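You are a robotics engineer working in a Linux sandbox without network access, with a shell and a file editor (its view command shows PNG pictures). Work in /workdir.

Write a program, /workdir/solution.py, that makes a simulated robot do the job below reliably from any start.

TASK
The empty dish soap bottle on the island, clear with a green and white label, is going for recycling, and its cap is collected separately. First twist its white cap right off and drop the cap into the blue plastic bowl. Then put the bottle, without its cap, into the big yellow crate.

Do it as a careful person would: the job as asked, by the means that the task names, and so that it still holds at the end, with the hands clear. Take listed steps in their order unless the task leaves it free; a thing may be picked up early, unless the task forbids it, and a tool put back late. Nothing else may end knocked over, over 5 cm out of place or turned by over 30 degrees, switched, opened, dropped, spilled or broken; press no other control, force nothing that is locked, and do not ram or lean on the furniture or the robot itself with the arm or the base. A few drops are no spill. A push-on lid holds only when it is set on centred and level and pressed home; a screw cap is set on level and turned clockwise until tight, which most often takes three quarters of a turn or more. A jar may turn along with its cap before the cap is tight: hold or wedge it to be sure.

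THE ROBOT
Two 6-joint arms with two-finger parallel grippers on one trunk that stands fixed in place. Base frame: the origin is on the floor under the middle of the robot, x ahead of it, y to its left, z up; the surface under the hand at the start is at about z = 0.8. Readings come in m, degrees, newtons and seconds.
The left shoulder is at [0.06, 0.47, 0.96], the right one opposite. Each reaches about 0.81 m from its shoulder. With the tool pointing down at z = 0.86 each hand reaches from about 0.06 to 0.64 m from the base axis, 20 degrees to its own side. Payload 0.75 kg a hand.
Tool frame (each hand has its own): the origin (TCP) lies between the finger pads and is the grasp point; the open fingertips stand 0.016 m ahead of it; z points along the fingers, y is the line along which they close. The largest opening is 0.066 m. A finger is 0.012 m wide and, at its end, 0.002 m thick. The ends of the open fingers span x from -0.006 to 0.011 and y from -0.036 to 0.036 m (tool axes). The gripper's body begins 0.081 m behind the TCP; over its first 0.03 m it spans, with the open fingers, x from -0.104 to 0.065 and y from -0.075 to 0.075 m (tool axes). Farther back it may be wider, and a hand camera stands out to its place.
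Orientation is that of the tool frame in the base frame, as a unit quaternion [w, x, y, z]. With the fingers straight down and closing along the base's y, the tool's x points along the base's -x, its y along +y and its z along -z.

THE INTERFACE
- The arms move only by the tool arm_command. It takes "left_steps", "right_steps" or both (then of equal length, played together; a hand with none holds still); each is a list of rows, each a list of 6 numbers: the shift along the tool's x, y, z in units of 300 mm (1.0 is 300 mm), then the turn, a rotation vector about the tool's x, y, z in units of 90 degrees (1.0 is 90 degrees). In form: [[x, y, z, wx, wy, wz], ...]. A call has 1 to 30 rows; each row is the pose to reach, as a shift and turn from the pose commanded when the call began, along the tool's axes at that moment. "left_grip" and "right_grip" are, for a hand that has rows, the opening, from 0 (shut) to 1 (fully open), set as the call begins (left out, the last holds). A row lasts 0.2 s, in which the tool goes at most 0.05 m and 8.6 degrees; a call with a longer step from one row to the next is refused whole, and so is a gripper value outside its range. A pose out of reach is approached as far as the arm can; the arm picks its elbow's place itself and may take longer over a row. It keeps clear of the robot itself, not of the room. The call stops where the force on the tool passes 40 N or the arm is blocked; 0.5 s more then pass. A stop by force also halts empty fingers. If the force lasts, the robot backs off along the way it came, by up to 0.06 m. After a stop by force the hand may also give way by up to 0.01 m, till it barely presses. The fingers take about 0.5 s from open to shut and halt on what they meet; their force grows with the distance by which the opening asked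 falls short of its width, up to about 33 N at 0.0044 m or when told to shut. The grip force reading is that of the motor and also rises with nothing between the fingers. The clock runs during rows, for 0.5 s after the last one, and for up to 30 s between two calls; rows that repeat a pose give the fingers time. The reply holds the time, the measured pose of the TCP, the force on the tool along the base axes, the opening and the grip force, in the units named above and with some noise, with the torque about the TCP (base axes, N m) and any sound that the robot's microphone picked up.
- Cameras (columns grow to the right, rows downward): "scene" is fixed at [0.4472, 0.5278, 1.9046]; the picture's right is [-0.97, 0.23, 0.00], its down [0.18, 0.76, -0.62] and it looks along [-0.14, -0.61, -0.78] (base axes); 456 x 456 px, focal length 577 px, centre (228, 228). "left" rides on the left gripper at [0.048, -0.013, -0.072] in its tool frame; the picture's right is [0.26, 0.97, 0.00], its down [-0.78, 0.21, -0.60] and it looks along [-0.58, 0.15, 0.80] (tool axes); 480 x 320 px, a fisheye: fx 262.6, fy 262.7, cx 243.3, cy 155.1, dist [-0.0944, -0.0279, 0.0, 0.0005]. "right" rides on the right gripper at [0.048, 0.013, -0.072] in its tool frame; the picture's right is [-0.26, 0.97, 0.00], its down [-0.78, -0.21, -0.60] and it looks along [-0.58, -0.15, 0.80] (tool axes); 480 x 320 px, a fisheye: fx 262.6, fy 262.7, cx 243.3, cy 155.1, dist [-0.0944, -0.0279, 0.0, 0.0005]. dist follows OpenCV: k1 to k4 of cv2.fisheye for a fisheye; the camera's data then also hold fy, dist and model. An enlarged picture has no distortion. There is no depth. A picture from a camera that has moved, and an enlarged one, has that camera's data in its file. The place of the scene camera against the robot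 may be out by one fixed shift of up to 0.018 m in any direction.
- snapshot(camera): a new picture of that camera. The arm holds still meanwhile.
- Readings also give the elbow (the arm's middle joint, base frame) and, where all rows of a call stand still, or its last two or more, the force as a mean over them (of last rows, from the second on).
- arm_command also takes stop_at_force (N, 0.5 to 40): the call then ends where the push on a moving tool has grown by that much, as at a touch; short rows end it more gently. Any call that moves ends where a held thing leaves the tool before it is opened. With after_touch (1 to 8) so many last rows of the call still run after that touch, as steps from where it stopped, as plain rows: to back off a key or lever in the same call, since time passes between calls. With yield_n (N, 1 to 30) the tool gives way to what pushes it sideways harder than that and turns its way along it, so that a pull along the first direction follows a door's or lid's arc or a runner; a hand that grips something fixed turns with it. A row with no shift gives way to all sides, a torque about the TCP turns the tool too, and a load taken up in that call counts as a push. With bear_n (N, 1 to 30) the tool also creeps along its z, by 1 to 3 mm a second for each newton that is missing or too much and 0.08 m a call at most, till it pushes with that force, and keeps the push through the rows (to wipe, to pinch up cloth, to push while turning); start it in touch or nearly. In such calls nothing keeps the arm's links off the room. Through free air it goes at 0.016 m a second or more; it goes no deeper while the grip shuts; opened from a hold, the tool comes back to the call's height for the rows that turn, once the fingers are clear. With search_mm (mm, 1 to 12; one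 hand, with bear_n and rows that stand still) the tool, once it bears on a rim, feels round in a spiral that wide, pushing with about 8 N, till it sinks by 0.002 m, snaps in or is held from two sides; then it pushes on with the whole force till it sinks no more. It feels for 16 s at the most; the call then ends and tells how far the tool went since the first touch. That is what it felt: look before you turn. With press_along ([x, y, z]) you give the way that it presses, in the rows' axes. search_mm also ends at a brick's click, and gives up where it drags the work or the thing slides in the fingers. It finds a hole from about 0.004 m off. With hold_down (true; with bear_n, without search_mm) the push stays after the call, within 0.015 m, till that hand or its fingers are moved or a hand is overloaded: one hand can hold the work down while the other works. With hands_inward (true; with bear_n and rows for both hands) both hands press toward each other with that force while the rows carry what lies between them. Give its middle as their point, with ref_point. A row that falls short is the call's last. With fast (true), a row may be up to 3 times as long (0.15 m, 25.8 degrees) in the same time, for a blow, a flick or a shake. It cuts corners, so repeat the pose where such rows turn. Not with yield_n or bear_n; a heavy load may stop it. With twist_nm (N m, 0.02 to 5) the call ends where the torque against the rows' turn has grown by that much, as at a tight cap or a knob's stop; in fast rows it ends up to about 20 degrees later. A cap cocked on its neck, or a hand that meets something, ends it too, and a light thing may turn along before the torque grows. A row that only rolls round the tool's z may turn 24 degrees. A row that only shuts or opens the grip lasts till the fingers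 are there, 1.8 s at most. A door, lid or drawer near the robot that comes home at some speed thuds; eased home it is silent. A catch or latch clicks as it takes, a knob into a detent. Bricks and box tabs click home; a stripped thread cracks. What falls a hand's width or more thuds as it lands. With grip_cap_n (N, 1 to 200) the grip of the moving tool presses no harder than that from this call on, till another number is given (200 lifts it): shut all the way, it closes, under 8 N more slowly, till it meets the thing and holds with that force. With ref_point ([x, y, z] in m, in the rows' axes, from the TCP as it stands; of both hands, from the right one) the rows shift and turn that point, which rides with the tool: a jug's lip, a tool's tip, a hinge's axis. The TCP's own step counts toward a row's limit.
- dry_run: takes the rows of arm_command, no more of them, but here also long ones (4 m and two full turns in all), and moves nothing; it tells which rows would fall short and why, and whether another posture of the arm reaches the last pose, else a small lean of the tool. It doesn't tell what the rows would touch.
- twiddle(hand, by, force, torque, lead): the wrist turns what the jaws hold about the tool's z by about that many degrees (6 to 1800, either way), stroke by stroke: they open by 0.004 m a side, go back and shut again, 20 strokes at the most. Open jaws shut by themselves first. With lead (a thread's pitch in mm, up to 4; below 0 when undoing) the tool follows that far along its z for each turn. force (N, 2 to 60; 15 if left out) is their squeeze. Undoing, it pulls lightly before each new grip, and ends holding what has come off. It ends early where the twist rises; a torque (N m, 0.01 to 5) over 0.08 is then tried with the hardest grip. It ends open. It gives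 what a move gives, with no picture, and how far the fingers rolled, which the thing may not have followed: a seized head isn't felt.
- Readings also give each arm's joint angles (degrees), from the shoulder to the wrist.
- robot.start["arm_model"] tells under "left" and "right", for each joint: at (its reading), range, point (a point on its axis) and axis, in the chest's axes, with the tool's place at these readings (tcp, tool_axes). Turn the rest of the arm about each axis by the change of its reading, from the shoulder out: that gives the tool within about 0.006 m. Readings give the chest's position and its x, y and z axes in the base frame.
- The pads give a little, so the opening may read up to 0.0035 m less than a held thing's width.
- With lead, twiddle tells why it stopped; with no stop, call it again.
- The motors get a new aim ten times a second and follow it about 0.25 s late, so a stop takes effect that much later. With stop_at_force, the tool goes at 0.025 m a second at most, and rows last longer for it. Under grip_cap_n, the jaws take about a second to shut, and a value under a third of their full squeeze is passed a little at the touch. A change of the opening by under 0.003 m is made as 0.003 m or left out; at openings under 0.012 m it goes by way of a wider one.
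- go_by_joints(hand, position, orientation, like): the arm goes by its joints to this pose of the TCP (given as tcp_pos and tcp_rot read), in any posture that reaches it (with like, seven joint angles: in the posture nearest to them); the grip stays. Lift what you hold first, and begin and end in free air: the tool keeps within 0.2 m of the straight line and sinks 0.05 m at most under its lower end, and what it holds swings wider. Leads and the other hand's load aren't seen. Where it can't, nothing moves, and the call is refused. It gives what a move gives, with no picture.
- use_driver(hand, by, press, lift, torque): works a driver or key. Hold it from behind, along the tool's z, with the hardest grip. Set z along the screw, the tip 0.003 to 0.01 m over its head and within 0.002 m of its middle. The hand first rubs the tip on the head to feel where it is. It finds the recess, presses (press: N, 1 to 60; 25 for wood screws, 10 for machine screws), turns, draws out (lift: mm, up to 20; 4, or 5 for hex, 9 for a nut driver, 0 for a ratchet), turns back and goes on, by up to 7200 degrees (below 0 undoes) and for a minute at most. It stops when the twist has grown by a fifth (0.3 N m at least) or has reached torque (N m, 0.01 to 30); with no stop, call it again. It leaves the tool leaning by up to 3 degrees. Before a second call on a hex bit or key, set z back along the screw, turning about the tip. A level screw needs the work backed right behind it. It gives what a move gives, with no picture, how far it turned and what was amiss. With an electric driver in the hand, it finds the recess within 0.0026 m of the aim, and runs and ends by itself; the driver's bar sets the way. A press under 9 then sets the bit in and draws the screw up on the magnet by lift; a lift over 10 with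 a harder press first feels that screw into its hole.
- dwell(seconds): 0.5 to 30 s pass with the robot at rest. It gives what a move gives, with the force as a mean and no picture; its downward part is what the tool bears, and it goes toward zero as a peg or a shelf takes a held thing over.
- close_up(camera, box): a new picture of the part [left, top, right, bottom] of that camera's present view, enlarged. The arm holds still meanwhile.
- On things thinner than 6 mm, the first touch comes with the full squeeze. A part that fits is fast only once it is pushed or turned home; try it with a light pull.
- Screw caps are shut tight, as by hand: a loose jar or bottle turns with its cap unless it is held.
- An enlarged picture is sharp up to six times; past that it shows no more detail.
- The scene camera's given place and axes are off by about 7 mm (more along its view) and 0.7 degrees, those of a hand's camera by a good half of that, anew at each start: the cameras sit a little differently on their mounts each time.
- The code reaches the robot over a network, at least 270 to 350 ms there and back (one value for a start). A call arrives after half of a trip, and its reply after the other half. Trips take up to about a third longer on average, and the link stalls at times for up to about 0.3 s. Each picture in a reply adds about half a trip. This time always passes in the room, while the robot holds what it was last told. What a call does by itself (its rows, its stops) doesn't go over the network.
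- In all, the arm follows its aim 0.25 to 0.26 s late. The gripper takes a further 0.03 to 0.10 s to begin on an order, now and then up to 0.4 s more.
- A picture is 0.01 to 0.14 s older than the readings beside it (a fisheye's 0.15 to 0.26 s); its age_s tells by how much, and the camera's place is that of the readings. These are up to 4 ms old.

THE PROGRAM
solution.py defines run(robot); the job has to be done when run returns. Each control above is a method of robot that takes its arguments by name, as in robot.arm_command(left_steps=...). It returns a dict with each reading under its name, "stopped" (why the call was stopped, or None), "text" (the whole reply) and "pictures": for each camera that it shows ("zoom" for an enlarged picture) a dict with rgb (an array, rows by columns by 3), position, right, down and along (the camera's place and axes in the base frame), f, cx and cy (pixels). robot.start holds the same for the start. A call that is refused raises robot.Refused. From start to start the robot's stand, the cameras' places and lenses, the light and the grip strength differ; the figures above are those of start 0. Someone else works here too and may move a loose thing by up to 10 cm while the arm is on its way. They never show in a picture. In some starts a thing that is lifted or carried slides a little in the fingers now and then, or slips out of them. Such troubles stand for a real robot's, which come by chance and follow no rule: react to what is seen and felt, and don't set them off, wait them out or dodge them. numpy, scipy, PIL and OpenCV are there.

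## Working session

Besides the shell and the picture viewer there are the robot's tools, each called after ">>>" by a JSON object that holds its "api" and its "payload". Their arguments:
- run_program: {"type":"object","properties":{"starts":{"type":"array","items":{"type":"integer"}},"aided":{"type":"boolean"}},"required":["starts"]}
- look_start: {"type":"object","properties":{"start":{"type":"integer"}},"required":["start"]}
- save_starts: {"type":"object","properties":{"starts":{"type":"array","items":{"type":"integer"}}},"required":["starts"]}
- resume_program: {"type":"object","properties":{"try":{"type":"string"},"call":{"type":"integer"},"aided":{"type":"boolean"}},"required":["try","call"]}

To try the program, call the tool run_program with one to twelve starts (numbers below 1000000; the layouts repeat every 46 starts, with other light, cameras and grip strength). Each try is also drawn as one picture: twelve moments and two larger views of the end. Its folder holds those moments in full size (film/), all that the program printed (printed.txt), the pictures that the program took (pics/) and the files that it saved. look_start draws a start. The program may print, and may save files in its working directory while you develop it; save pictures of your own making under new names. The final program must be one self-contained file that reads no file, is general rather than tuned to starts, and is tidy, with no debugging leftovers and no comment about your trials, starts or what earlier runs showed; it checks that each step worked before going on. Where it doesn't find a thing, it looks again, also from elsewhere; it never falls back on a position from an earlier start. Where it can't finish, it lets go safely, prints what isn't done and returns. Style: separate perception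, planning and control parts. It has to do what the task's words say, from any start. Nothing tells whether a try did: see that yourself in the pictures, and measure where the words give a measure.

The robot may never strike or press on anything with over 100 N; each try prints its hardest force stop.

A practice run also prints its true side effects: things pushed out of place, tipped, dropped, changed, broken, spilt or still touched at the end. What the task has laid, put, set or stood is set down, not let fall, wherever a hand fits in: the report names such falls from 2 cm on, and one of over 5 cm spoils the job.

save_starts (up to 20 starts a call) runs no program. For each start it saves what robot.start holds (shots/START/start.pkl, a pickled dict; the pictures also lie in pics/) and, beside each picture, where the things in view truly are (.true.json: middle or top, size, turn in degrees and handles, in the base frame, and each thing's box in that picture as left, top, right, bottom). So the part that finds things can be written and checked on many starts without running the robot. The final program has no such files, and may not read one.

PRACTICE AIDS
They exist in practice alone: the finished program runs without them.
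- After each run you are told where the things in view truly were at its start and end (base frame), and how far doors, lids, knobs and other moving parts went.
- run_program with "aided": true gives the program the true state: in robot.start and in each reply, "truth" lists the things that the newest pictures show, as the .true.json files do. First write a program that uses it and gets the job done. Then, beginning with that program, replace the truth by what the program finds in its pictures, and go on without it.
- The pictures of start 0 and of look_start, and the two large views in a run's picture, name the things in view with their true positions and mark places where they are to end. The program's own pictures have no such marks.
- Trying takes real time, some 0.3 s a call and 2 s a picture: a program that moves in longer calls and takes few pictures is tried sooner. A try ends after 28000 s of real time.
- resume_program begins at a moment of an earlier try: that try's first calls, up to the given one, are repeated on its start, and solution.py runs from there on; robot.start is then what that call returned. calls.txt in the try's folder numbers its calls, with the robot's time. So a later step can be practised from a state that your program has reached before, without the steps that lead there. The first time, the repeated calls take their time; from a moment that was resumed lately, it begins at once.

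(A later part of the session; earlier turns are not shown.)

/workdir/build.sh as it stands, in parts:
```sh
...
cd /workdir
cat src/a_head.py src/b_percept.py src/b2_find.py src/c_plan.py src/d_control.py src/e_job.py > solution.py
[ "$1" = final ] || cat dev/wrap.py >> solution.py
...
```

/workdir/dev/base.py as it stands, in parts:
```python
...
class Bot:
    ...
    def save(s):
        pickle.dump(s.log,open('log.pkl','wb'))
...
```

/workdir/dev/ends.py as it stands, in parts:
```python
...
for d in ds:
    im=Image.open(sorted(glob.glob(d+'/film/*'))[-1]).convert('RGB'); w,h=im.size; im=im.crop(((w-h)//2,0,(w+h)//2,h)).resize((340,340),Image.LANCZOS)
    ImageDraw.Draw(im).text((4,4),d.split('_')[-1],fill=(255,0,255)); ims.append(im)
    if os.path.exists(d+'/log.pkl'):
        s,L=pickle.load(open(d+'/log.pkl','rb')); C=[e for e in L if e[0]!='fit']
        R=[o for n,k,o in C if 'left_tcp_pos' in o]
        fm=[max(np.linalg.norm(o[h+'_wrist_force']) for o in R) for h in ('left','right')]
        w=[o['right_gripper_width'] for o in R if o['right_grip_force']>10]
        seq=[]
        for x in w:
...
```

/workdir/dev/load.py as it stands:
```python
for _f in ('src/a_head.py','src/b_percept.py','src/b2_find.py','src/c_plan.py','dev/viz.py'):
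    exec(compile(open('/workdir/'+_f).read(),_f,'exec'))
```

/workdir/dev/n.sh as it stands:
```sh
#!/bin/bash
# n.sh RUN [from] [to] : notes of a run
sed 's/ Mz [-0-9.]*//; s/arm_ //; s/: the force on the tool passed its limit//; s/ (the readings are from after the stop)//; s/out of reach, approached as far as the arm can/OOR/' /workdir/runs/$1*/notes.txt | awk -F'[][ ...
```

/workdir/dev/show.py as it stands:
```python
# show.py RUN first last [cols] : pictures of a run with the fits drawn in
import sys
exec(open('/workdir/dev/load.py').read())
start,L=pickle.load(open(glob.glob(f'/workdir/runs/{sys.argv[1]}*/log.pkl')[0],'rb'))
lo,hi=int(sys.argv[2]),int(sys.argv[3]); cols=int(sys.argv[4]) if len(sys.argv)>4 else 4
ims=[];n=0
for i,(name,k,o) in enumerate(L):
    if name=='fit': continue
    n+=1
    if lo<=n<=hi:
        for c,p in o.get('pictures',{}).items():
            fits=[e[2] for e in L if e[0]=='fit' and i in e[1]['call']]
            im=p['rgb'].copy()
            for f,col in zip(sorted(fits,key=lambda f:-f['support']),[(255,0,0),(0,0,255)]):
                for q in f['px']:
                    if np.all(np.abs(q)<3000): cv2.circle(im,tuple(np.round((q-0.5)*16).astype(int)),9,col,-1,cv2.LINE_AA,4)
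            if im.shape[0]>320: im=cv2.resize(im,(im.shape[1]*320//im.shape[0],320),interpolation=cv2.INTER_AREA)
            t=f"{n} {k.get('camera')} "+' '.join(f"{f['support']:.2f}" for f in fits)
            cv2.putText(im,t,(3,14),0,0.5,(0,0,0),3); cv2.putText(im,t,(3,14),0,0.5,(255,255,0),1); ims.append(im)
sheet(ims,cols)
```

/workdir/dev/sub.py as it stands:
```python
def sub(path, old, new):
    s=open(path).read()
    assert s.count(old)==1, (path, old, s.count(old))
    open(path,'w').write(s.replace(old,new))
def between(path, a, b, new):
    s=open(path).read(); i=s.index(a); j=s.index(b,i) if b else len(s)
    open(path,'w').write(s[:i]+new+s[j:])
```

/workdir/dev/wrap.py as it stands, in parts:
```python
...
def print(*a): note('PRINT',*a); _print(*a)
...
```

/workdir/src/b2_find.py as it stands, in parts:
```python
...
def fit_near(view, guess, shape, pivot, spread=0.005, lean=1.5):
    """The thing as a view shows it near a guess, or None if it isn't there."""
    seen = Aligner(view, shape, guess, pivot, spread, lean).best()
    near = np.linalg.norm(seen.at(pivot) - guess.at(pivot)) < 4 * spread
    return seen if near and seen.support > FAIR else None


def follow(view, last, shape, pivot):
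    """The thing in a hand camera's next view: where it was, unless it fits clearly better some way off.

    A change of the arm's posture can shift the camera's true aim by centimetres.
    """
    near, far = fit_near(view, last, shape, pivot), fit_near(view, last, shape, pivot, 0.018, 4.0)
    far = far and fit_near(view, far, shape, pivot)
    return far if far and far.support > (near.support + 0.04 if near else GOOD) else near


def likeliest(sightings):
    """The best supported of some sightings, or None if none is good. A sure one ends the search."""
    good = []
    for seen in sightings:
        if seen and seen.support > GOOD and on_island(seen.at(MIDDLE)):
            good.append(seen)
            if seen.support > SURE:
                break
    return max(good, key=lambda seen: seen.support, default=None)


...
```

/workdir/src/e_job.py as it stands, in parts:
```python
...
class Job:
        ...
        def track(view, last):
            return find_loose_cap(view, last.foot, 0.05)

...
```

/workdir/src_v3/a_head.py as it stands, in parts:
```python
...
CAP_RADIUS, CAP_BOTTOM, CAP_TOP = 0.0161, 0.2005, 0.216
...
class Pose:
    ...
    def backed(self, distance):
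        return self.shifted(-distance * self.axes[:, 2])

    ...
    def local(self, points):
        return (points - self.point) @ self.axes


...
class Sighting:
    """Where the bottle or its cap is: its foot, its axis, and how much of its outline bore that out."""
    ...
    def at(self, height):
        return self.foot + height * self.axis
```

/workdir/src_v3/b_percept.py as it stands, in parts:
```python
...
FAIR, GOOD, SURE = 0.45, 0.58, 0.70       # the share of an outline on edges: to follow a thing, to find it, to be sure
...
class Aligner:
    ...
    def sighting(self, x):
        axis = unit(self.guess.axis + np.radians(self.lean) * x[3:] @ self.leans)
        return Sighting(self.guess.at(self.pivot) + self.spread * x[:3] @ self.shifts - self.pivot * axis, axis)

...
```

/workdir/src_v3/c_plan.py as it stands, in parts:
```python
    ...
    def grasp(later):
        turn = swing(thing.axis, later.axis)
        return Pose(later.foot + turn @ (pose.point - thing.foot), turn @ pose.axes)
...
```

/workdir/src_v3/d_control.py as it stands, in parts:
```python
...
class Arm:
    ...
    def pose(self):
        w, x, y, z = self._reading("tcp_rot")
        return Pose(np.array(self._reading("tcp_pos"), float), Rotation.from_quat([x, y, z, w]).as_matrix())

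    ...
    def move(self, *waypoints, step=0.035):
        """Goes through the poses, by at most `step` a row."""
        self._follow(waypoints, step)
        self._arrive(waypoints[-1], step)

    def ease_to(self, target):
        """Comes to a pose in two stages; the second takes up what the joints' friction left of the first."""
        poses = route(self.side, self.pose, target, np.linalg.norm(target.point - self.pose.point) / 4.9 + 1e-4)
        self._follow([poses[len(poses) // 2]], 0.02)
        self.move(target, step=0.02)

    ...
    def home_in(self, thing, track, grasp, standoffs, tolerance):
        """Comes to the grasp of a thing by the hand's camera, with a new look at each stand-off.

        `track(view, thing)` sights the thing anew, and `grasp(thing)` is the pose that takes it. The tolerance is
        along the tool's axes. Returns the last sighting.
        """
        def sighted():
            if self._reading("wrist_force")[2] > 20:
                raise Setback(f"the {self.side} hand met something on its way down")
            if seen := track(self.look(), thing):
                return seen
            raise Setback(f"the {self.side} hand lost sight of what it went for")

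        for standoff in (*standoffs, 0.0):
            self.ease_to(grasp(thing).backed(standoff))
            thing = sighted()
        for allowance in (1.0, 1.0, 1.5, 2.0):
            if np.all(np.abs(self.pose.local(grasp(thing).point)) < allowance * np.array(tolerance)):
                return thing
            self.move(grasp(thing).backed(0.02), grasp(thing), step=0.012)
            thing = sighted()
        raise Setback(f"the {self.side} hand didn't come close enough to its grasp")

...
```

```bash
cd /workdir && cat > /tmp/ed.py <<'EOF'
exec(open('dev/sub.py').read())
between('src/b2_find.py','def follow','def likeliest','''def follow(view, last, shape, pivot):
    """The thing in a hand camera's next view: where it was, unless it surely fits better some way off, or None.

    A change of the arm's posture can shift the camera's true aim by centimetres.
    """
    near, far = fit_near(view, last, shape, pivot), fit_near(view, last, shape, pivot, 0.018, 4.0)
    far = far and fit_near(view, far, shape, pivot)
    seen = far if far and (not near or far.support > near.support + 0.04) else near
    return seen if seen and (seen.support > SURE or np.linalg.norm(seen.at(pivot) - last.at(pivot)) < 0.02) else None


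''')
between('src/d_control.py','        for standoff in (*standoffs, 0.0):','            self.move(grasp(thing).backed(0.02)','''        def sighted_from(standoff):
            self.ease_to(grasp(thing).backed(standoff))
            return sighted()

        def miss():
            return np.abs(self.pose.local(grasp(thing).point)) / tolerance

        for standoff in standoffs:
            thing = sighted_from(standoff)
        if miss()[1] > 2:
            thing = sighted_from(standoffs[-1])
        thing = sighted_from(0.0)
        for allowance in (1.0, 1.0, 1.5, 2.0):
            if np.all(miss() < allowance):
                return thing
''')
sub('src/d_control.py','''        `track(view, thing)` sights the thing anew, and `grasp(thing)` is the pose that takes it. The tolerance is
        along the tool's axes. Returns the last sighting.
''','''        `track(view, thing)` sights the thing anew, and `grasp(thing)` is the pose that takes it. The tolerance is
        along the tool's axes. The hand lines up before its fingers pass the thing. Returns the last sighting.
''')
EOF
python3 /tmp/ed.py; ./build.sh; sed -n '/def home_in/,/def lower_to/p' src/d_control.py; awk 'length>120{print FILENAME": "FNR": "length}' src/*.py; python3 dev/ends.py 023
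```

```text
    def home_in(self, thing, track, grasp, standoffs, tolerance):
        """Comes to the grasp of a thing by the hand's camera, with a new look at each stand-off.

        `track(view, thing)` sights the thing anew, and `grasp(thing)` is the pose that takes it. The tolerance is
        along the tool's axes. The hand lines up before its fingers pass the thing. Returns the last sighting.
        """
        def sighted():
            if self._reading("wrist_force")[2] > 20:
                raise Setback(f"the {self.side} hand met something on its way down")
            if seen := track(self.look(), thing):
                return seen
            raise Setback(f"the {self.side} hand lost sight of what it went for")

        def sighted_from(standoff):
            self.ease_to(grasp(thing).backed(standoff))
            return sighted()

        def miss():
            return np.abs(self.pose.local(grasp(thing).point)) / tolerance

        for standoff in standoffs:
            thing = sighted_from(standoff)
        if miss()[1] > 2:
            thing = sighted_from(standoffs[-1])
        thing = sighted_from(0.0)
        for allowance in (1.0, 1.0, 1.5, 2.0):
            if np.all(miss() < allowance):
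                return thing
            self.move(grasp(thing).backed(0.02), grasp(thing), step=0.012)
            thing = sighted()
        raise Setback(f"the {self.side} hand didn't come close enough to its grasp")

    def lower_to(self, highest, lowest):
023_start106 calls 88 Fmax 19 30 held [30, 54] ok 
023_start107 calls 90 Fmax 17 34 held [30, 54] ok 
023_start108 calls 92 Fmax 21 30 held [30, 53] ok 
023_start109 calls 94 Fmax 17 26 held [31, 54] ok 
023_start110 calls 91 Fmax 20 21 held [30, 53] ok 
023_start111 calls 88 Fmax 20 28 held [30, 53] ok 
023_start112 calls 94 Fmax 21 33 held [30, 53] ok 
023_start113 calls 90 Fmax 17 28 held [30, 53] ok 
023_start114 calls 86 Fmax 17 15 held [] Setback: the left hand lost sight of what it went for. Setback: the bottle isn't where it was. Setback: the left hand lost sight of what it went for. Setback: the left hand lost sight of what it went for. Setback: the left hand lost sight of what it went for. Gave up twisting the cap off, because th
023_start115 calls 89 Fmax 18 30 held [30, 54] ok 
023_start116 calls 87 Fmax 19 32 held [30, 53] ok 
023_start117 calls 87 Fmax 18 29 held [30, 54] ok 
```

View /workdir/pics/a.png

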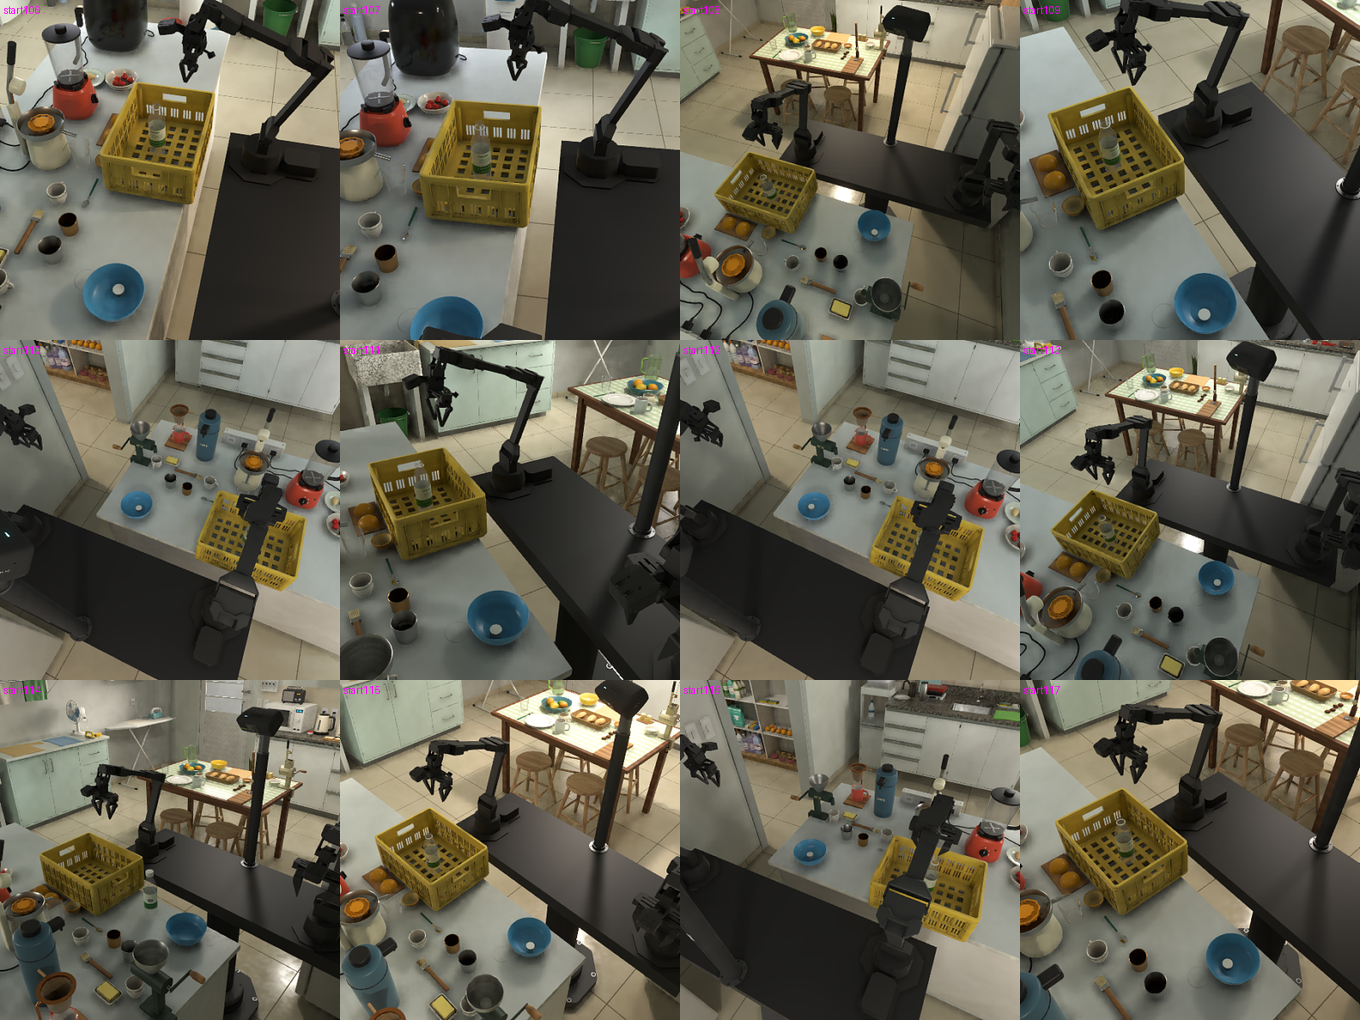

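```bash
cd /workdir && python3 - <<'EOF'
exec(open('dev/sub.py').read())
sub('dev/ends.py',"ims.append(im)\n","""ims.append(im)
    ps=sorted(glob.glob(d+'/pics/*.png')); z=[i for i,p in enumerate(ps) if 'zoom' in p]
    if len(z)>1 and ('right' in ps[z[1]-2] or 'left' in ps[z[1]-2]):
        a=np.array(Image.open(ps[z[1]-2]).convert('RGB')).astype(int); m=(a[...,2]>1.6*a[...,0]+15); m[200:]=False
        if m.sum()>200:
            y,x=np.median(np.argwhere(m),axis=0); im.paste(Image.fromarray(a.astype('uint8')).crop((x-80,y-80,x+80,y+80)).resize((80,80)),(260,0))
""")
sub('dev/ends.py',"resize((340,340),Image.LANCZOS)","resize((340,340),Image.LANCZOS)")
EOF
python3 dev/ends.py 023_start10 >/dev/null
```

```text
(no output)
```

View /workdir/pics/a.png

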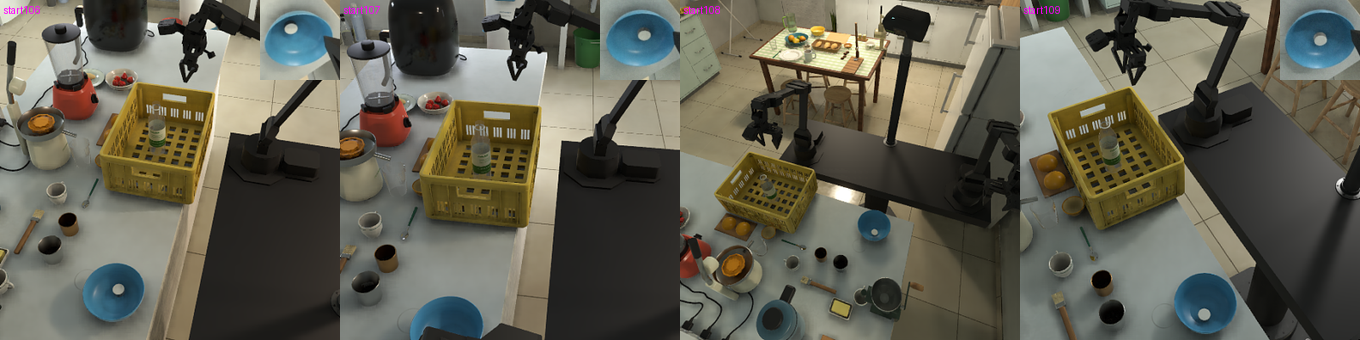

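>>> {"api": "run_program", "payload": {"starts": [114,104,110,118,119,120,121,122,123,124,125,126]}}

```text
start 114: the program ran to its end; ended at 158 s after 93 calls; force stops 0; side effects: none; picture: runs/024_start114/film.png
truly, at the start (base frame, m): dish soap bottle middle [0.37, -0.15, 0.906], turned -90.0 degrees; recycling crate middle [0.4, -0.5, 0.885], turned -90.0 degrees; dish soap bottle cap middle [0.37, -0.15, 1.008], turned -90.0 degrees
truly, at the end (base frame, m): dish soap bottle middle [0.395, -0.466, 0.919], turned -139.0 degrees; recycling crate middle [0.4, -0.5, 0.885], turned -90.0 degrees; coffee mill crank middle [0.642, 0.277, 0.95], turned to 0.0 degrees (shut 0.0, open 360.0); squeezed orange peel middle [0.585, -0.415, 0.816], turned -90.0 degrees
truly, parts that move: coffee mill crank turns from 0 (shut) to 360 (open) degrees: 0 at the start, 0 to 0 on the way, 0 at the end; juicer arm turns from -70 (shut) to 0 (open) degrees: -70 at the start, -70 to -70 on the way, -70 at the end; juicer reamer turns from 0 (shut) to 360 (open) degrees: -0 at the start, -0 to -0 on the way, -0 at the end; blender speed dial turns from 0 (shut) to 100 (open) degrees: 0 at the start, 0 to 0 on the way, 0 at the end
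The cap is in the bowl and the bottle is in the crate.

start 104: the program ran to its end; ended at 186 s after 118 calls; force stops 0; side effects: dish soap/cap on the floor; picture: runs/024_start104/film.png
truly, at the start (base frame, m): dish soap bottle middle [0.37, -0.05, 0.906], turned -90.0 degrees; recycling crate middle [0.4, -0.4, 0.885], turned -90.0 degrees; dish soap bottle cap middle [0.37, -0.05, 1.008], turned -90.0 degrees; coffee mill crank middle [0.642, 0.378, 0.95], turned to 0.0 degrees (shut 0.0, open 360.0)
truly, at the end (base frame, m): dish soap bottle middle [0.385, -0.385, 0.919], turned -123.0 degrees; recycling crate middle [0.4, -0.4, 0.885], turned -90.0 degrees; coffee mill crank middle [0.642, 0.378, 0.95], turned to 0.0 degrees (shut 0.0, open 360.0); orange half middle [0.605, -0.455, 0.824], turned -90.0 degrees; orange half middle [0.605, -0.54, 0.824], turned -90.0 degrees
truly, parts that move: coffee mill crank turns from 0 (shut) to 360 (open) degrees: 0 at the start, 0 to 0 on the way, 0 at the end; juicer reamer turns from 0 (shut) to 360 (open) degrees: -0 at the start, -0 to -0 on the way, -0 at the end; blender speed dial turns from 0 (shut) to 100 (open) degrees: 0 at the start, 0 to 0 on the way, 0 at the end
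Setback: the left hand was stopped (stopped (right hand): the held thing left the tool; the commanded pose is now the measured one).
Gave up dropping the cap into the bowl, because the cap is nowhere to be seen.
Not done: dropping the cap into the bowl.

start 110: the program ran to its end; ended at 158 s after 91 calls; force stops 0; side effects: none; picture: runs/024_start110/film.png
truly, at the start (base frame, m): dish soap bottle middle [0.37, -0.15, 0.906], turned -90.0 degrees; recycling crate middle [0.4, -0.5, 0.885], turned -90.0 degrees; dish soap bottle cap middle [0.37, -0.15, 1.008], turned -90.0 degrees; coffee mill crank middle [0.642, 0.277, 0.95], turned to 0.0 degrees (shut 0.0, open 360.0); squeezed orange peel middle [0.585, -0.415, 0.816], turned -90.0 degrees
truly, at the end (base frame, m): dish soap bottle middle [0.42, -0.503, 0.919], turned -140.0 degrees; recycling crate middle [0.4, -0.5, 0.885], turned -90.0 degrees; coffee mill crank middle [0.642, 0.277, 0.95], turned to 0.0 degrees (shut 0.0, open 360.0); squeezed orange peel middle [0.585, -0.415, 0.816], turned -90.0 degrees
truly, parts that move: coffee mill crank turns from 0 (shut) to 360 (open) degrees: 0 at the start, 0 to 0 on the way, 0 at the end; juicer arm turns from -70 (shut) to 0 (open) degrees: -70 at the start, -70 to -70 on the way, -70 at the end; juicer reamer turns from 0 (shut) to 360 (open) degrees: -0 at the start, -0 to -0 on the way, -0 at the end; blender speed dial turns from 0 (shut) to 100 (open) degrees: 0 at the start, 0 to 0 on the way, 0 at the end; blender rotor turns from 0 (shut) to 360 (open) degrees: 0 at the start, 0 to 0 on the way, 0 at the end
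The cap is in the bowl and the bottle is in the crate.

start 118: the program ran to its end; ended at 151 s after 92 calls; force stops 0; side effects: none; picture: runs/024_start118/film.png
truly, at the start (base frame, m): dish soap bottle middle [0.37, -0.15, 0.906], turned -90.0 degrees; recycling crate middle [0.4, -0.5, 0.885], turned -90.0 degrees; dish soap bottle cap middle [0.37, -0.15, 1.008], turned -90.0 degrees; squeezed orange peel middle [0.585, -0.415, 0.816], turned -90.0 degrees; coffee mill crank middle [0.642, 0.278, 0.95], turned to 0.0 degrees (shut 0.0, open 360.0)
truly, at the end (base frame, m): dish soap bottle middle [0.393, -0.489, 0.919], turned -138.0 degrees; recycling crate middle [0.4, -0.5, 0.885], turned -90.0 degrees; coffee mill crank middle [0.642, 0.278, 0.95], turned to 0.0 degrees (shut 0.0, open 360.0); squeezed orange peel middle [0.585, -0.415, 0.816], turned -90.0 degrees
truly, parts that move: coffee mill crank turns from 0 (shut) to 360 (open) degrees: 0 at the start, 0 to 0 on the way, 0 at the end; juicer reamer turns from 0 (shut) to 360 (open) degrees: -0 at the start, -0 to -0 on the way, -0 at the end; blender speed dial turns from 0 (shut) to 100 (open) degrees: 0 at the start, 0 to 0 on the way, 0 at the end
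The cap is in the bowl and the bottle is in the crate.

start 119: the program ran to its end; ended at 150 s after 90 calls; force stops 0; side effects: none; picture: runs/024_start119/film.png
truly, at the start (base frame, m): dish soap bottle middle [0.37, -0.1, 0.906], turned -90.0 degrees; recycling crate middle [0.4, -0.45, 0.885], turned -90.0 degrees; dish soap bottle cap middle [0.37, -0.1, 1.008], turned -90.0 degrees; coffee mill crank middle [0.642, 0.328, 0.95], turned to 0.0 degrees (shut 0.0, open 360.0)
truly, at the end (base frame, m): dish soap bottle middle [0.428, -0.462, 0.918], turned -140.0 degrees; recycling crate middle [0.4, -0.45, 0.885], turned -90.0 degrees; coffee mill crank middle [0.642, 0.328, 0.95], turned to 0.0 degrees (shut 0.0, open 360.0); orange half middle [0.605, -0.505, 0.824], turned -90.0 degrees; squeezed orange peel middle [0.585, -0.365, 0.816], turned -90.0 degrees
truly, parts that move: coffee mill crank turns from 0 (shut) to 360 (open) degrees: 0 at the start, 0 to 0 on the way, 0 at the end; juicer arm turns from -70 (shut) to 0 (open) degrees: -70 at the start, -70 to -70 on the way, -70 at the end; juicer reamer turns from 0 (shut) to 360 (open) degrees: -0 at the start, -0 to -0 on the way, -0 at the end; blender speed dial turns from 0 (shut) to 100 (open) degrees: 0 at the start, 0 to 0 on the way, 0 at the end; blender rotor turns from 0 (shut) to 360 (open) degrees: 0 at the start, 0 to 0 on the way, 0 at the end
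The cap is in the bowl and the bottle is in the crate.

start 120: the program ran to its end; ended at 157 s after 91 calls; force stops 0; side effects: none; picture: runs/024_start120/film.png
truly, at the start (base frame, m): dish soap bottle middle [0.37, -0.15, 0.906], turned -90.0 degrees; recycling crate middle [0.4, -0.5, 0.885], turned -90.0 degrees; dish soap bottle cap middle [0.37, -0.15, 1.008], turned -90.0 degrees
truly, at the end (base frame, m): dish soap bottle middle [0.398, -0.528, 0.919], turned -146.0 degrees; recycling crate middle [0.4, -0.5, 0.885], turned -90.0 degrees; coffee mill crank middle [0.642, 0.277, 0.95], turned to 0.0 degrees (shut 0.0, open 360.0); squeezed orange peel middle [0.585, -0.415, 0.816], turned -90.0 degrees
truly, parts that move: coffee mill crank turns from 0 (shut) to 360 (open) degrees: 0 at the start, 0 to 0 on the way, 0 at the end; blender speed dial turns from 0 (shut) to 100 (open) degrees: 0 at the start, 0 to 0 on the way, 0 at the end; juicer reamer turns from 0 (shut) to 360 (open) degrees: -0 at the start, -0 to -0 on the way, -0 at the end; blender rotor turns from 0 (shut) to 360 (open) degrees: 0 at the start, 0 to 0 on the way, 0 at the end
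The cap is in the bowl and the bottle is in the crate.

start 121: the program ran to its end; ended at 149 s after 89 calls; force stops 0; side effects: none; picture: runs/024_start121/film.png
truly, at the start (base frame, m): dish soap bottle middle [0.37, -0.1, 0.906], turned -90.0 degrees; recycling crate middle [0.4, -0.45, 0.885], turned -90.0 degrees; dish soap bottle cap middle [0.37, -0.1, 1.008], turned -90.0 degrees; coffee mill crank middle [0.642, 0.327, 0.95], turned to 0.0 degrees (shut 0.0, open 360.0); squeezed orange peel middle [0.585, -0.365, 0.816], turned -90.0 degrees
truly, at the end (base frame, m): dish soap bottle middle [0.429, -0.403, 0.919], turned -129.0 degrees; recycling crate middle [0.4, -0.45, 0.885], turned -90.0 degrees; coffee mill crank middle [0.642, 0.327, 0.95], turned to 0.0 degrees (shut 0.0, open 360.0); orange half middle [0.605, -0.505, 0.824], turned -90.0 degrees; squeezed orange peel middle [0.585, -0.365, 0.816], turned -90.0 degrees
truly, parts that move: coffee mill crank turns from 0 (shut) to 360 (open) degrees: 0 at the start, 0 to 0 on the way, 0 at the end; juicer arm turns from -70 (shut) to 0 (open) degrees: -70 at the start, -70 to -70 on the way, -70 at the end; juicer reamer turns from 0 (shut) to 360 (open) degrees: -0 at the start, -0 to -0 on the way, -0 at the end; blender speed dial turns from 0 (shut) to 100 (open) degrees: 0 at the start, 0 to 0 on the way, 0 at the end
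The cap is in the bowl and the bottle is in the crate.

start 122: the program ran to its end; ended at 149 s after 90 calls; force stops 0; side effects: none; picture: runs/024_start122/film.png
truly, at the start (base frame, m): dish soap bottle middle [0.37, -0.15, 0.906], turned -90.0 degrees; recycling crate middle [0.4, -0.5, 0.885], turned -90.0 degrees; dish soap bottle cap middle [0.37, -0.15, 1.008], turned -90.0 degrees; coffee mill crank middle [0.642, 0.278, 0.95], turned to 0.0 degrees (shut 0.0, open 360.0)
truly, at the end (base frame, m): dish soap bottle middle [0.401, -0.487, 0.919], turned -140.0 degrees; recycling crate middle [0.4, -0.5, 0.885], turned -90.0 degrees; coffee mill crank middle [0.642, 0.278, 0.95], turned to 0.0 degrees (shut 0.0, open 360.0); squeezed orange peel middle [0.585, -0.415, 0.816], turned -90.0 degrees
truly, parts that move: coffee mill crank turns from 0 (shut) to 360 (open) degrees: 0 at the start, 0 to 0 on the way, 0 at the end; juicer reamer turns from 0 (shut) to 360 (open) degrees: -0 at the start, -0 to -0 on the way, -0 at the end; blender speed dial turns from 0 (shut) to 100 (open) degrees: 0 at the start, 0 to 0 on the way, 0 at the end
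The cap is in the bowl and the bottle is in the crate.

start 123: the program ran to its end; ended at 157 s after 94 calls; force stops 0; side effects: none; picture: runs/024_start123/film.png
truly, at the start (base frame, m): dish soap bottle middle [0.37, -0.1, 0.906], turned -90.0 degrees; recycling crate middle [0.4, -0.45, 0.885], turned -90.0 degrees; dish soap bottle cap middle [0.37, -0.1, 1.008], turned -90.0 degrees; coffee mill crank middle [0.642, 0.327, 0.95], turned to 0.0 degrees (shut 0.0, open 360.0); squeezed orange peel middle [0.585, -0.365, 0.816], turned -90.0 degrees
truly, at the end (base frame, m): dish soap bottle middle [0.433, -0.453, 0.919], turned -138.0 degrees; recycling crate middle [0.4, -0.45, 0.885], turned -90.0 degrees; coffee mill crank middle [0.642, 0.327, 0.95], turned to 0.0 degrees (shut 0.0, open 360.0); orange half middle [0.605, -0.505, 0.824], turned -90.0 degrees; squeezed orange peel middle [0.585, -0.365, 0.816], turned -90.0 degrees
truly, parts that move: coffee mill crank turns from 0 (shut) to 360 (open) degrees: 0 at the start, 0 to 0 on the way, 0 at the end; juicer arm turns from -70 (shut) to 0 (open) degrees: -70 at the start, -70 to -70 on the way, -70 at the end; juicer reamer turns from 0 (shut) to 360 (open) degrees: -0 at the start, -0 to -0 on the way, -0 at the end; blender speed dial turns from 0 (shut) to 100 (open) degrees: 0 at the start, 0 to 0 on the way, 0 at the end; blender rotor turns from 0 (shut) to 360 (open) degrees: 0 at the start, 0 to 0 on the way, 0 at the end
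The cap is in the bowl and the bottle is in the crate.

start 124: the program ran to its end; ended at 162 s after 96 calls; force stops 0; side effects: none; picture: runs/024_start124/film.png
truly, at the start (base frame, m): dish soap bottle middle [0.37, -0.15, 0.906], turned -90.0 degrees; recycling crate middle [0.4, -0.5, 0.885], turned -90.0 degrees; dish soap bottle cap middle [0.37, -0.15, 1.008], turned -90.0 degrees; coffee mill crank middle [0.642, 0.278, 0.95], turned to 0.0 degrees (shut 0.0, open 360.0)
truly, at the end (base frame, m): dish soap bottle middle [0.444, -0.532, 0.919], turned -145.0 degrees; recycling crate middle [0.4, -0.5, 0.885], turned -90.0 degrees; squeezed orange peel middle [0.585, -0.415, 0.816], turned -90.0 degrees; coffee mill crank middle [0.642, 0.278, 0.95], turned to 0.0 degrees (shut 0.0, open 360.0); orange half middle [0.605, -0.555, 0.824], turned -90.0 degrees
truly, parts that move: coffee mill crank turns from 0 (shut) to 360 (open) degrees: 0 at the start, 0 to 0 on the way, 0 at the end; juicer arm turns from -70 (shut) to 0 (open) degrees: -70 at the start, -70 to -70 on the way, -70 at the end; juicer reamer turns from 0 (shut) to 360 (open) degrees: -0 at the start, -0 to -0 on the way, -0 at the end
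The cap is in the bowl and the bottle is in the crate.

start 125: the program ran to its end; ended at 145 s after 90 calls; force stops 0; side effects: none; picture: runs/024_start125/film.png
truly, at the start (base frame, m): dish soap bottle middle [0.37, -0.1, 0.906], turned -90.0 degrees; recycling crate middle [0.4, -0.45, 0.885], turned -90.0 degrees; dish soap bottle cap middle [0.37, -0.1, 1.008], turned -90.0 degrees; coffee mill crank middle [0.642, 0.328, 0.95], turned to 0.0 degrees (shut 0.0, open 360.0)
truly, at the end (base frame, m): dish soap bottle middle [0.385, -0.475, 0.919], turned -135.0 degrees; recycling crate middle [0.4, -0.45, 0.885], turned -90.0 degrees; orange half middle [0.605, -0.505, 0.824], turned -90.0 degrees; squeezed orange peel middle [0.585, -0.365, 0.816], turned -90.0 degrees
truly, parts that move: coffee mill crank turns from 0 (shut) to 360 (open) degrees: 0 at the start, 0 to 0 on the way, 0 at the end
The cap is in the bowl and the bottle is in the crate.

start 126: the program ran to its end; ended at 148 s after 88 calls; force stops 0; side effects: none; picture: runs/024_start126/film.png
truly, at the start (base frame, m): dish soap bottle middle [0.37, -0.15, 0.906], turned -90.0 degrees; recycling crate middle [0.4, -0.5, 0.885], turned -90.0 degrees; dish soap bottle cap middle [0.37, -0.15, 1.008], turned -90.0 degrees; coffee mill crank middle [0.642, 0.278, 0.95], turned to 0.0 degrees (shut 0.0, open 360.0)
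truly, at the end (base frame, m): dish soap bottle middle [0.4, -0.519, 0.919], turned -143.0 degrees; recycling crate middle [0.4, -0.5, 0.885], turned -90.0 degrees; coffee mill crank middle [0.642, 0.278, 0.95], turned to 0.0 degrees (shut 0.0, open 360.0); squeezed orange peel middle [0.585, -0.415, 0.816], turned -90.0 degrees
truly, parts that move: coffee mill crank turns from 0 (shut) to 360 (open) degrees: 0 at the start, 0 to 0 on the way, 0 at the end; blender speed dial turns from 0 (shut) to 100 (open) degrees: 0 at the start, 0 to 0 on the way, 0 at the end; juicer reamer turns from 0 (shut) to 360 (open) degrees: -0 at the start, -0 to -0 on the way, -0 at the end
The cap is in the bowl and the bottle is in the crate.
```

```bash
cd /workdir && W=200 dev/n.sh 024_start104 24 48 | grep -v "fit capped.*moved.*xxx" | cut -c1-200; python3 dev/show.py 024_start104 25 37 3
```

```text
[24] r t=37.9 n 2  [0.3699, -0.0397, 1.015] F [22.5, 28.7, 9.8] w 0.066 0.1 q [54, 39, 40, 2, 100, 0]  
[25] r t=38.9 n 1  [0.3692, -0.0454, 1.0205] F [18.6, 27.2, 9.0] w 0.066 0.0 q [53, 35, 46, 2, 97, -1]  
[26]    fit capped_bottle at [ 0.3696 -0.0472  1.0164] moved [ 0.6 -1.7 -1.2] axis [-1.4 -4.2] sup 0.65 tool [ 0.3 -0.8  4.1]
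[26]    fit capped_bottle at [ 0.3676 -0.049   1.0185] moved [-1.4 -3.5  1. ] axis [-3.  -5.1] sup 0.68 tool [ 2.8 -0.2  1.9]
[26]    fit capped_bottle at [ 0.3676 -0.049   1.0185] moved [-0. -0. -0.] axis [-3.  -5.1] sup 0.66 tool [ 2.8 -0.2  1.9]
[27] r t=43.1 n 1 {'right_grip': 0.0} [0.3697, -0.0462, 1.0208] F [16.4, 21.6, 6.1] w 0.0304 32.9 q [53, 34, 46, 2, 96, -1]  
[28] r t=46.1 n 11  [0.367, -0.0483, 1.0223] F [0.3, 0.9, -6.1] w 0.0304 32.7 q [53, 34, 47, 2, 96, -160]  
[29] r t=47.4 n 1 {'right_grip': 0.66} [0.3673, -0.0484, 1.0227] F [-3.5, -2.9, -7.8] w 0.0436 0.0 q [53, 34, 47, 2, 96, -161]  
[30] r t=51.1 n 14  [0.3683, -0.0473, 1.0269] F [4.4, 6.5, -1.2] w 0.0436 0.1 q [53, 34, 46, 2, 96, 158]  
[31] r t=52.4 n 1 {'right_grip': 0.0} [0.3685, -0.0474, 1.0271] F [7.8, 9.8, 0.5] w 0.0304 32.9 q [53, 34, 46, 2, 96, 159]  
[32] r t=57.5 n 22  [0.3679, -0.0484, 1.033] F [0.0, -0.8, -4.4] w 0.0304 32.6 q [53, 34, 46, 2, 97, -160]  
[33]    fit label_outline at [ 0.3926 -0.0382  0.9264] moved [ 2.4 -3.   1.3] axis [3.6 3.1] sup 0.92 tool [5.5 0.4 4.2]
[34] r t=59.8 n 4  [0.367, -0.0501, 1.0491] F [-12.0, -15.3, -11.9] w 0.0304 32.9 q [53, 34, 43, 2, 100, -160]  
[35]    fit label_outline at [ 0.3928 -0.0382  0.9265] moved [ 2.6 -3.   1.3] axis [3.6 3.2] sup 0.92 tool [5.4 0.5 4.3]
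[36] r t=61.9 n 3  [0.3653, -0.053, 1.0757] F [-18.4, -23.7, -15.3] w 0.0304 32.4 q [53, 34, 36, 2, 105, -160]  
[37] r t=63.3 n 3  [0.347, -0.0789, 1.0845] F [18.8, 24.2, 12.1] w 0.03 32.7 q [54, 31, 40, 0, 110, -160]  
[38] r t=65.9 n 8  [0.3449, -0.0818, 1.086] F [-4.5, -6.5, -11.6] w 0.03 32.7 q [54, 31, 40, 0, 111, 0]  
[39] l t=67.1 n 1 {'left_grip': 1.0} [0.3914, -0.0345, 0.9309] F [-2.8, 0.9, 1.5] w 0.0657 0.2 q [56, 32, 107, -1, -44, 5]  
[40] l t=69.1 n 6  [0.3495, 0.0308, 0.9263] F [6.5, -12.4, -9.9] w 0.0657 0.0 q [56, 24, 126, -1, -52, 5]  
[41] go_b l t=70.1 n 0  [0.3488, 0.0317, 0.9269] F [1.3, -2.1, -0.3] w 0.0657 0.1 q [56, 23, 126, -1, -52, 5] stopped (right hand): the held thing left the tool; the commanded pose is now the measured
[41] PRINT Setback: the left hand was stopped (stopped (right hand): the held thing left the tool; the commanded pose is now the measured one).
[42] r t=71.5 n 1 {'right_grip': 1.0} [0.3451, -0.0812, 1.087] F [3.7, 4.4, 2.3] w 0.066 0.1 q [54, 31, 40, 0, 111, 0]  heard: thud, thud
[43] r t=75.5 n 16  [0.3243, -0.4722, 1.1578] F [12.2, 1.1, 9.5] w 0.066 0.1 q [-2, -21, 93, 1, 99, -2]  
[44] l t=76.5 n 1 {'left_grip': 1.0} [0.3486, 0.0318, 0.9269] F [0.3, -1.7, 0.3] w 0.0657 0.0 q [56, 23, 126, -1, -52, 5]  
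[45] l t=78.5 n 6  [0.307, 0.0966, 0.9303] F [5.2, -11.5, -10.4] w 0.0657 0.1 q [56, 14, 142, -1, -58, 5]  
[46] go_b l t=81.6 n 0  [0.2515, 0.1813, 1.0255] F [2.0, -3.2, -8.2] w 0.0657 0.0 q [56, -21, 124, 0, 44, 0]  
[47] l t=85.0 n 13  [0.317, 0.4734, 1.1626] F [-9.0, -1.0, -11.6] w 0.0657 0.0 q [-3, -23, 94, 2, 99, -2]  
[48]    find_bowl (array([0.3742, 0.165 ]), -2, '', '')
```

View /workdir/pics/a.png

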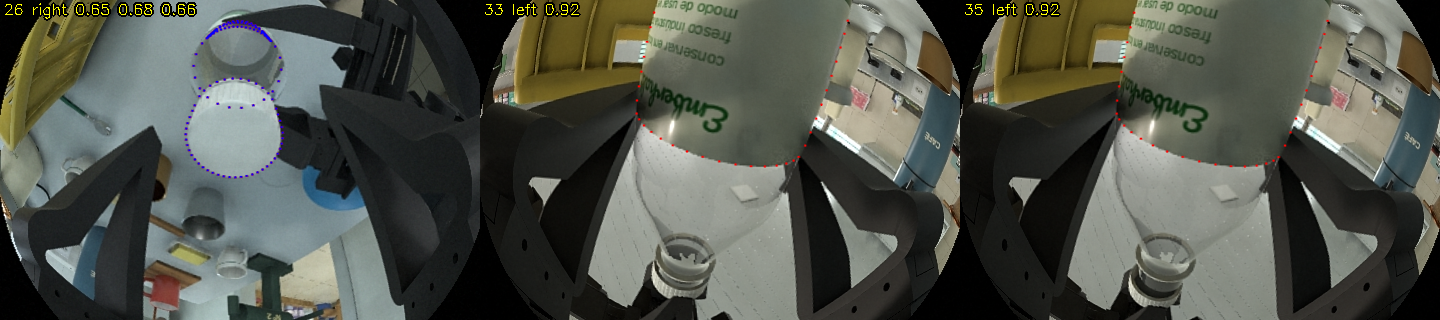

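```bash
cd /workdir && cat > dev/ev14.py <<'EOF'
# the held cap in the tool frame, from the right camera; and the hand's drift between the two grips
import sys
exec(open('/workdir/dev/load.py').read())
for d in sorted(sum((glob.glob(f'/workdir/runs/{a}*') for a in sys.argv[1:]),[])):
    try: s,L=pickle.load(open(d+'/log.pkl','rb'))
    except Exception: continue
    R=s; z=[]; out=[]; last=None; w=[]; tool=None
    for n,k,o in L:
        if n=='fit':
            if k['shape']=='capped_bottle' and k['pivot']>.2 and not z and k['spread']<.01 and k['call'][0]!=last: last=k['call'][0]; top=Sighting(o['foot'],o['axis']).at(CAP_TOP)[2]
            continue
        if 'right_tcp_pos' in o:
            if k.get('right_grip')==0 and o['right_gripper_width']<.04 and len(z)<3: z.append(o['right_tcp_pos'][2]); z0=z0 if len(z)>1 else R['right_tcp_pos'][2]
            R=o
            if len(z)>=2 and o['right_grip_force']>10 and o['right_gripper_width']<.04: w.append(o['right_gripper_width'])
    if len(z)>=2: print(d[-11:],'tcp over cap top %.1f'%(1000*(z0-top)),'close %.1f'%(1000*(z[0]-z0)),'regrip %.1f'%(1000*(z[1]-z[0])),'w %.1f..%.1f'%(1000*min(w),1000*max(w)),end=' | ')
EOF
python3 dev/ev14.py 022 023 024 | sed 's/tcp over cap top/top/g; s/_start/:/g' | fold -w 200
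```

```text
22:100 top 4.1 close -0.9 regrip -1.0 w 30.1..30.1 | 22:101 top -0.5 close -3.6 regrip 5.0 w 30.0..30.0 | 22:102 top 2.9 close 0.4 regrip 2.6 w 30.4..30.4 | 22:103 top 1.5 close -0.7 regrip 3.5 w 29.7
..29.7 | 22:104 top 4.6 close -0.3 regrip 6.0 w 30.4..30.4 | 22:105 top 1.9 close -1.6 regrip -0.7 w 30.2..30.2 | 23:106 top 0.5 close -1.9 regrip 1.7 w 29.8..29.8 | 23:107 top 1.4 close 0.1 regrip 5.
3 w 29.8..30.3 | 23:108 top 2.5 close -0.8 regrip 0.4 w 30.0..30.0 | 23:109 top 4.9 close -1.3 regrip 0.8 w 29.8..29.8 | 23:110 top -1.0 close -0.5 regrip 2.8 w 30.3..30.3 | 23:111 top 4.8 close -0.9 
regrip -1.1 w 29.7..29.7 | 23:112 top 2.5 close -1.6 regrip -0.7 w 29.9..29.9 | 23:113 top 1.2 close -0.8 regrip -1.2 w 29.9..30.4 | 23:115 top 3.2 close -0.1 regrip 2.8 w 29.9..30.2 | 23:116 top 2.0 
close -1.2 regrip -0.1 w 30.2..30.2 | 23:117 top 2.6 close -0.9 regrip 1.8 w 29.8..30.1 | 24:104 top 4.1 close 0.3 regrip 6.3 w 0.0..30.4 | 24:110 top 3.2 close -1.2 regrip 2.7 w 30.3..30.3 | 24:114 t
op 3.7 close -1.5 regrip -0.7 w 29.8..29.8 | 24:118 top 0.5 close -1.2 regrip 0.9 w 30.4..30.4 | 24:119 top 0.1 close 0.2 regrip 3.6 w 29.8..30.0 | 24:120 top 4.3 close -0.2 regrip 1.9 w 30.0..30.4 | 
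24:121 top 2.5 close -0.7 regrip 1.1 w 30.0..30.0 | 24:122 top 5.1 close -0.7 regrip 0.3 w 30.1..30.7 | 24:123 top 1.6 close -0.2 regrip 2.3 w 30.4..30.4 | 24:124 top 2.6 close -2.1 regrip 0.0 w 30.0.
.30.0 | 24:125 top 4.7 close -0.8 regrip 5.3 w 30.3..30.3 | 24:126 top 5.2 close -1.5 regrip -0.7 w 29.8..30.4 | 
```

```bash
cd /workdir && cat > dev/ev15.py <<'EOF'
# the held cap as the right camera shows it just before the drop
import sys
exec(open('/workdir/dev/load.py').read())
from PIL import Image
ims=[]
for d in sorted(sum((glob.glob(f'/workdir/runs/{a}*') for a in sys.argv[1:]),[])):
    s,L=pickle.load(open(d+'/log.pkl','rb')); R=s; p=None
    for n,k,o in L:
        if n=='fit': continue
        if 'right_tcp_pos' in o: R=o
        if k.get('camera')=='right' and R['right_gripper_width']<.04 and R['right_grip_force']>10: p=o['pictures']['right']
    if p is not None:
        im=np.ascontiguousarray(p['rgb'][40:190,165:315]); cv2.putText(im,d.split('start')[-1],(2,12),0,.45,(255,255,0),1); ims.append(im)
while len(ims)%10: ims.append(ims[0]*0)
Image.fromarray(np.vstack([np.hstack(ims[i:i+10]) for i in range(0,len(ims),10)])).save('/workdir/pics/a.png')
EOF
python3 dev/ev15.py 021 022 023 024
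```

```text
(no output)
```

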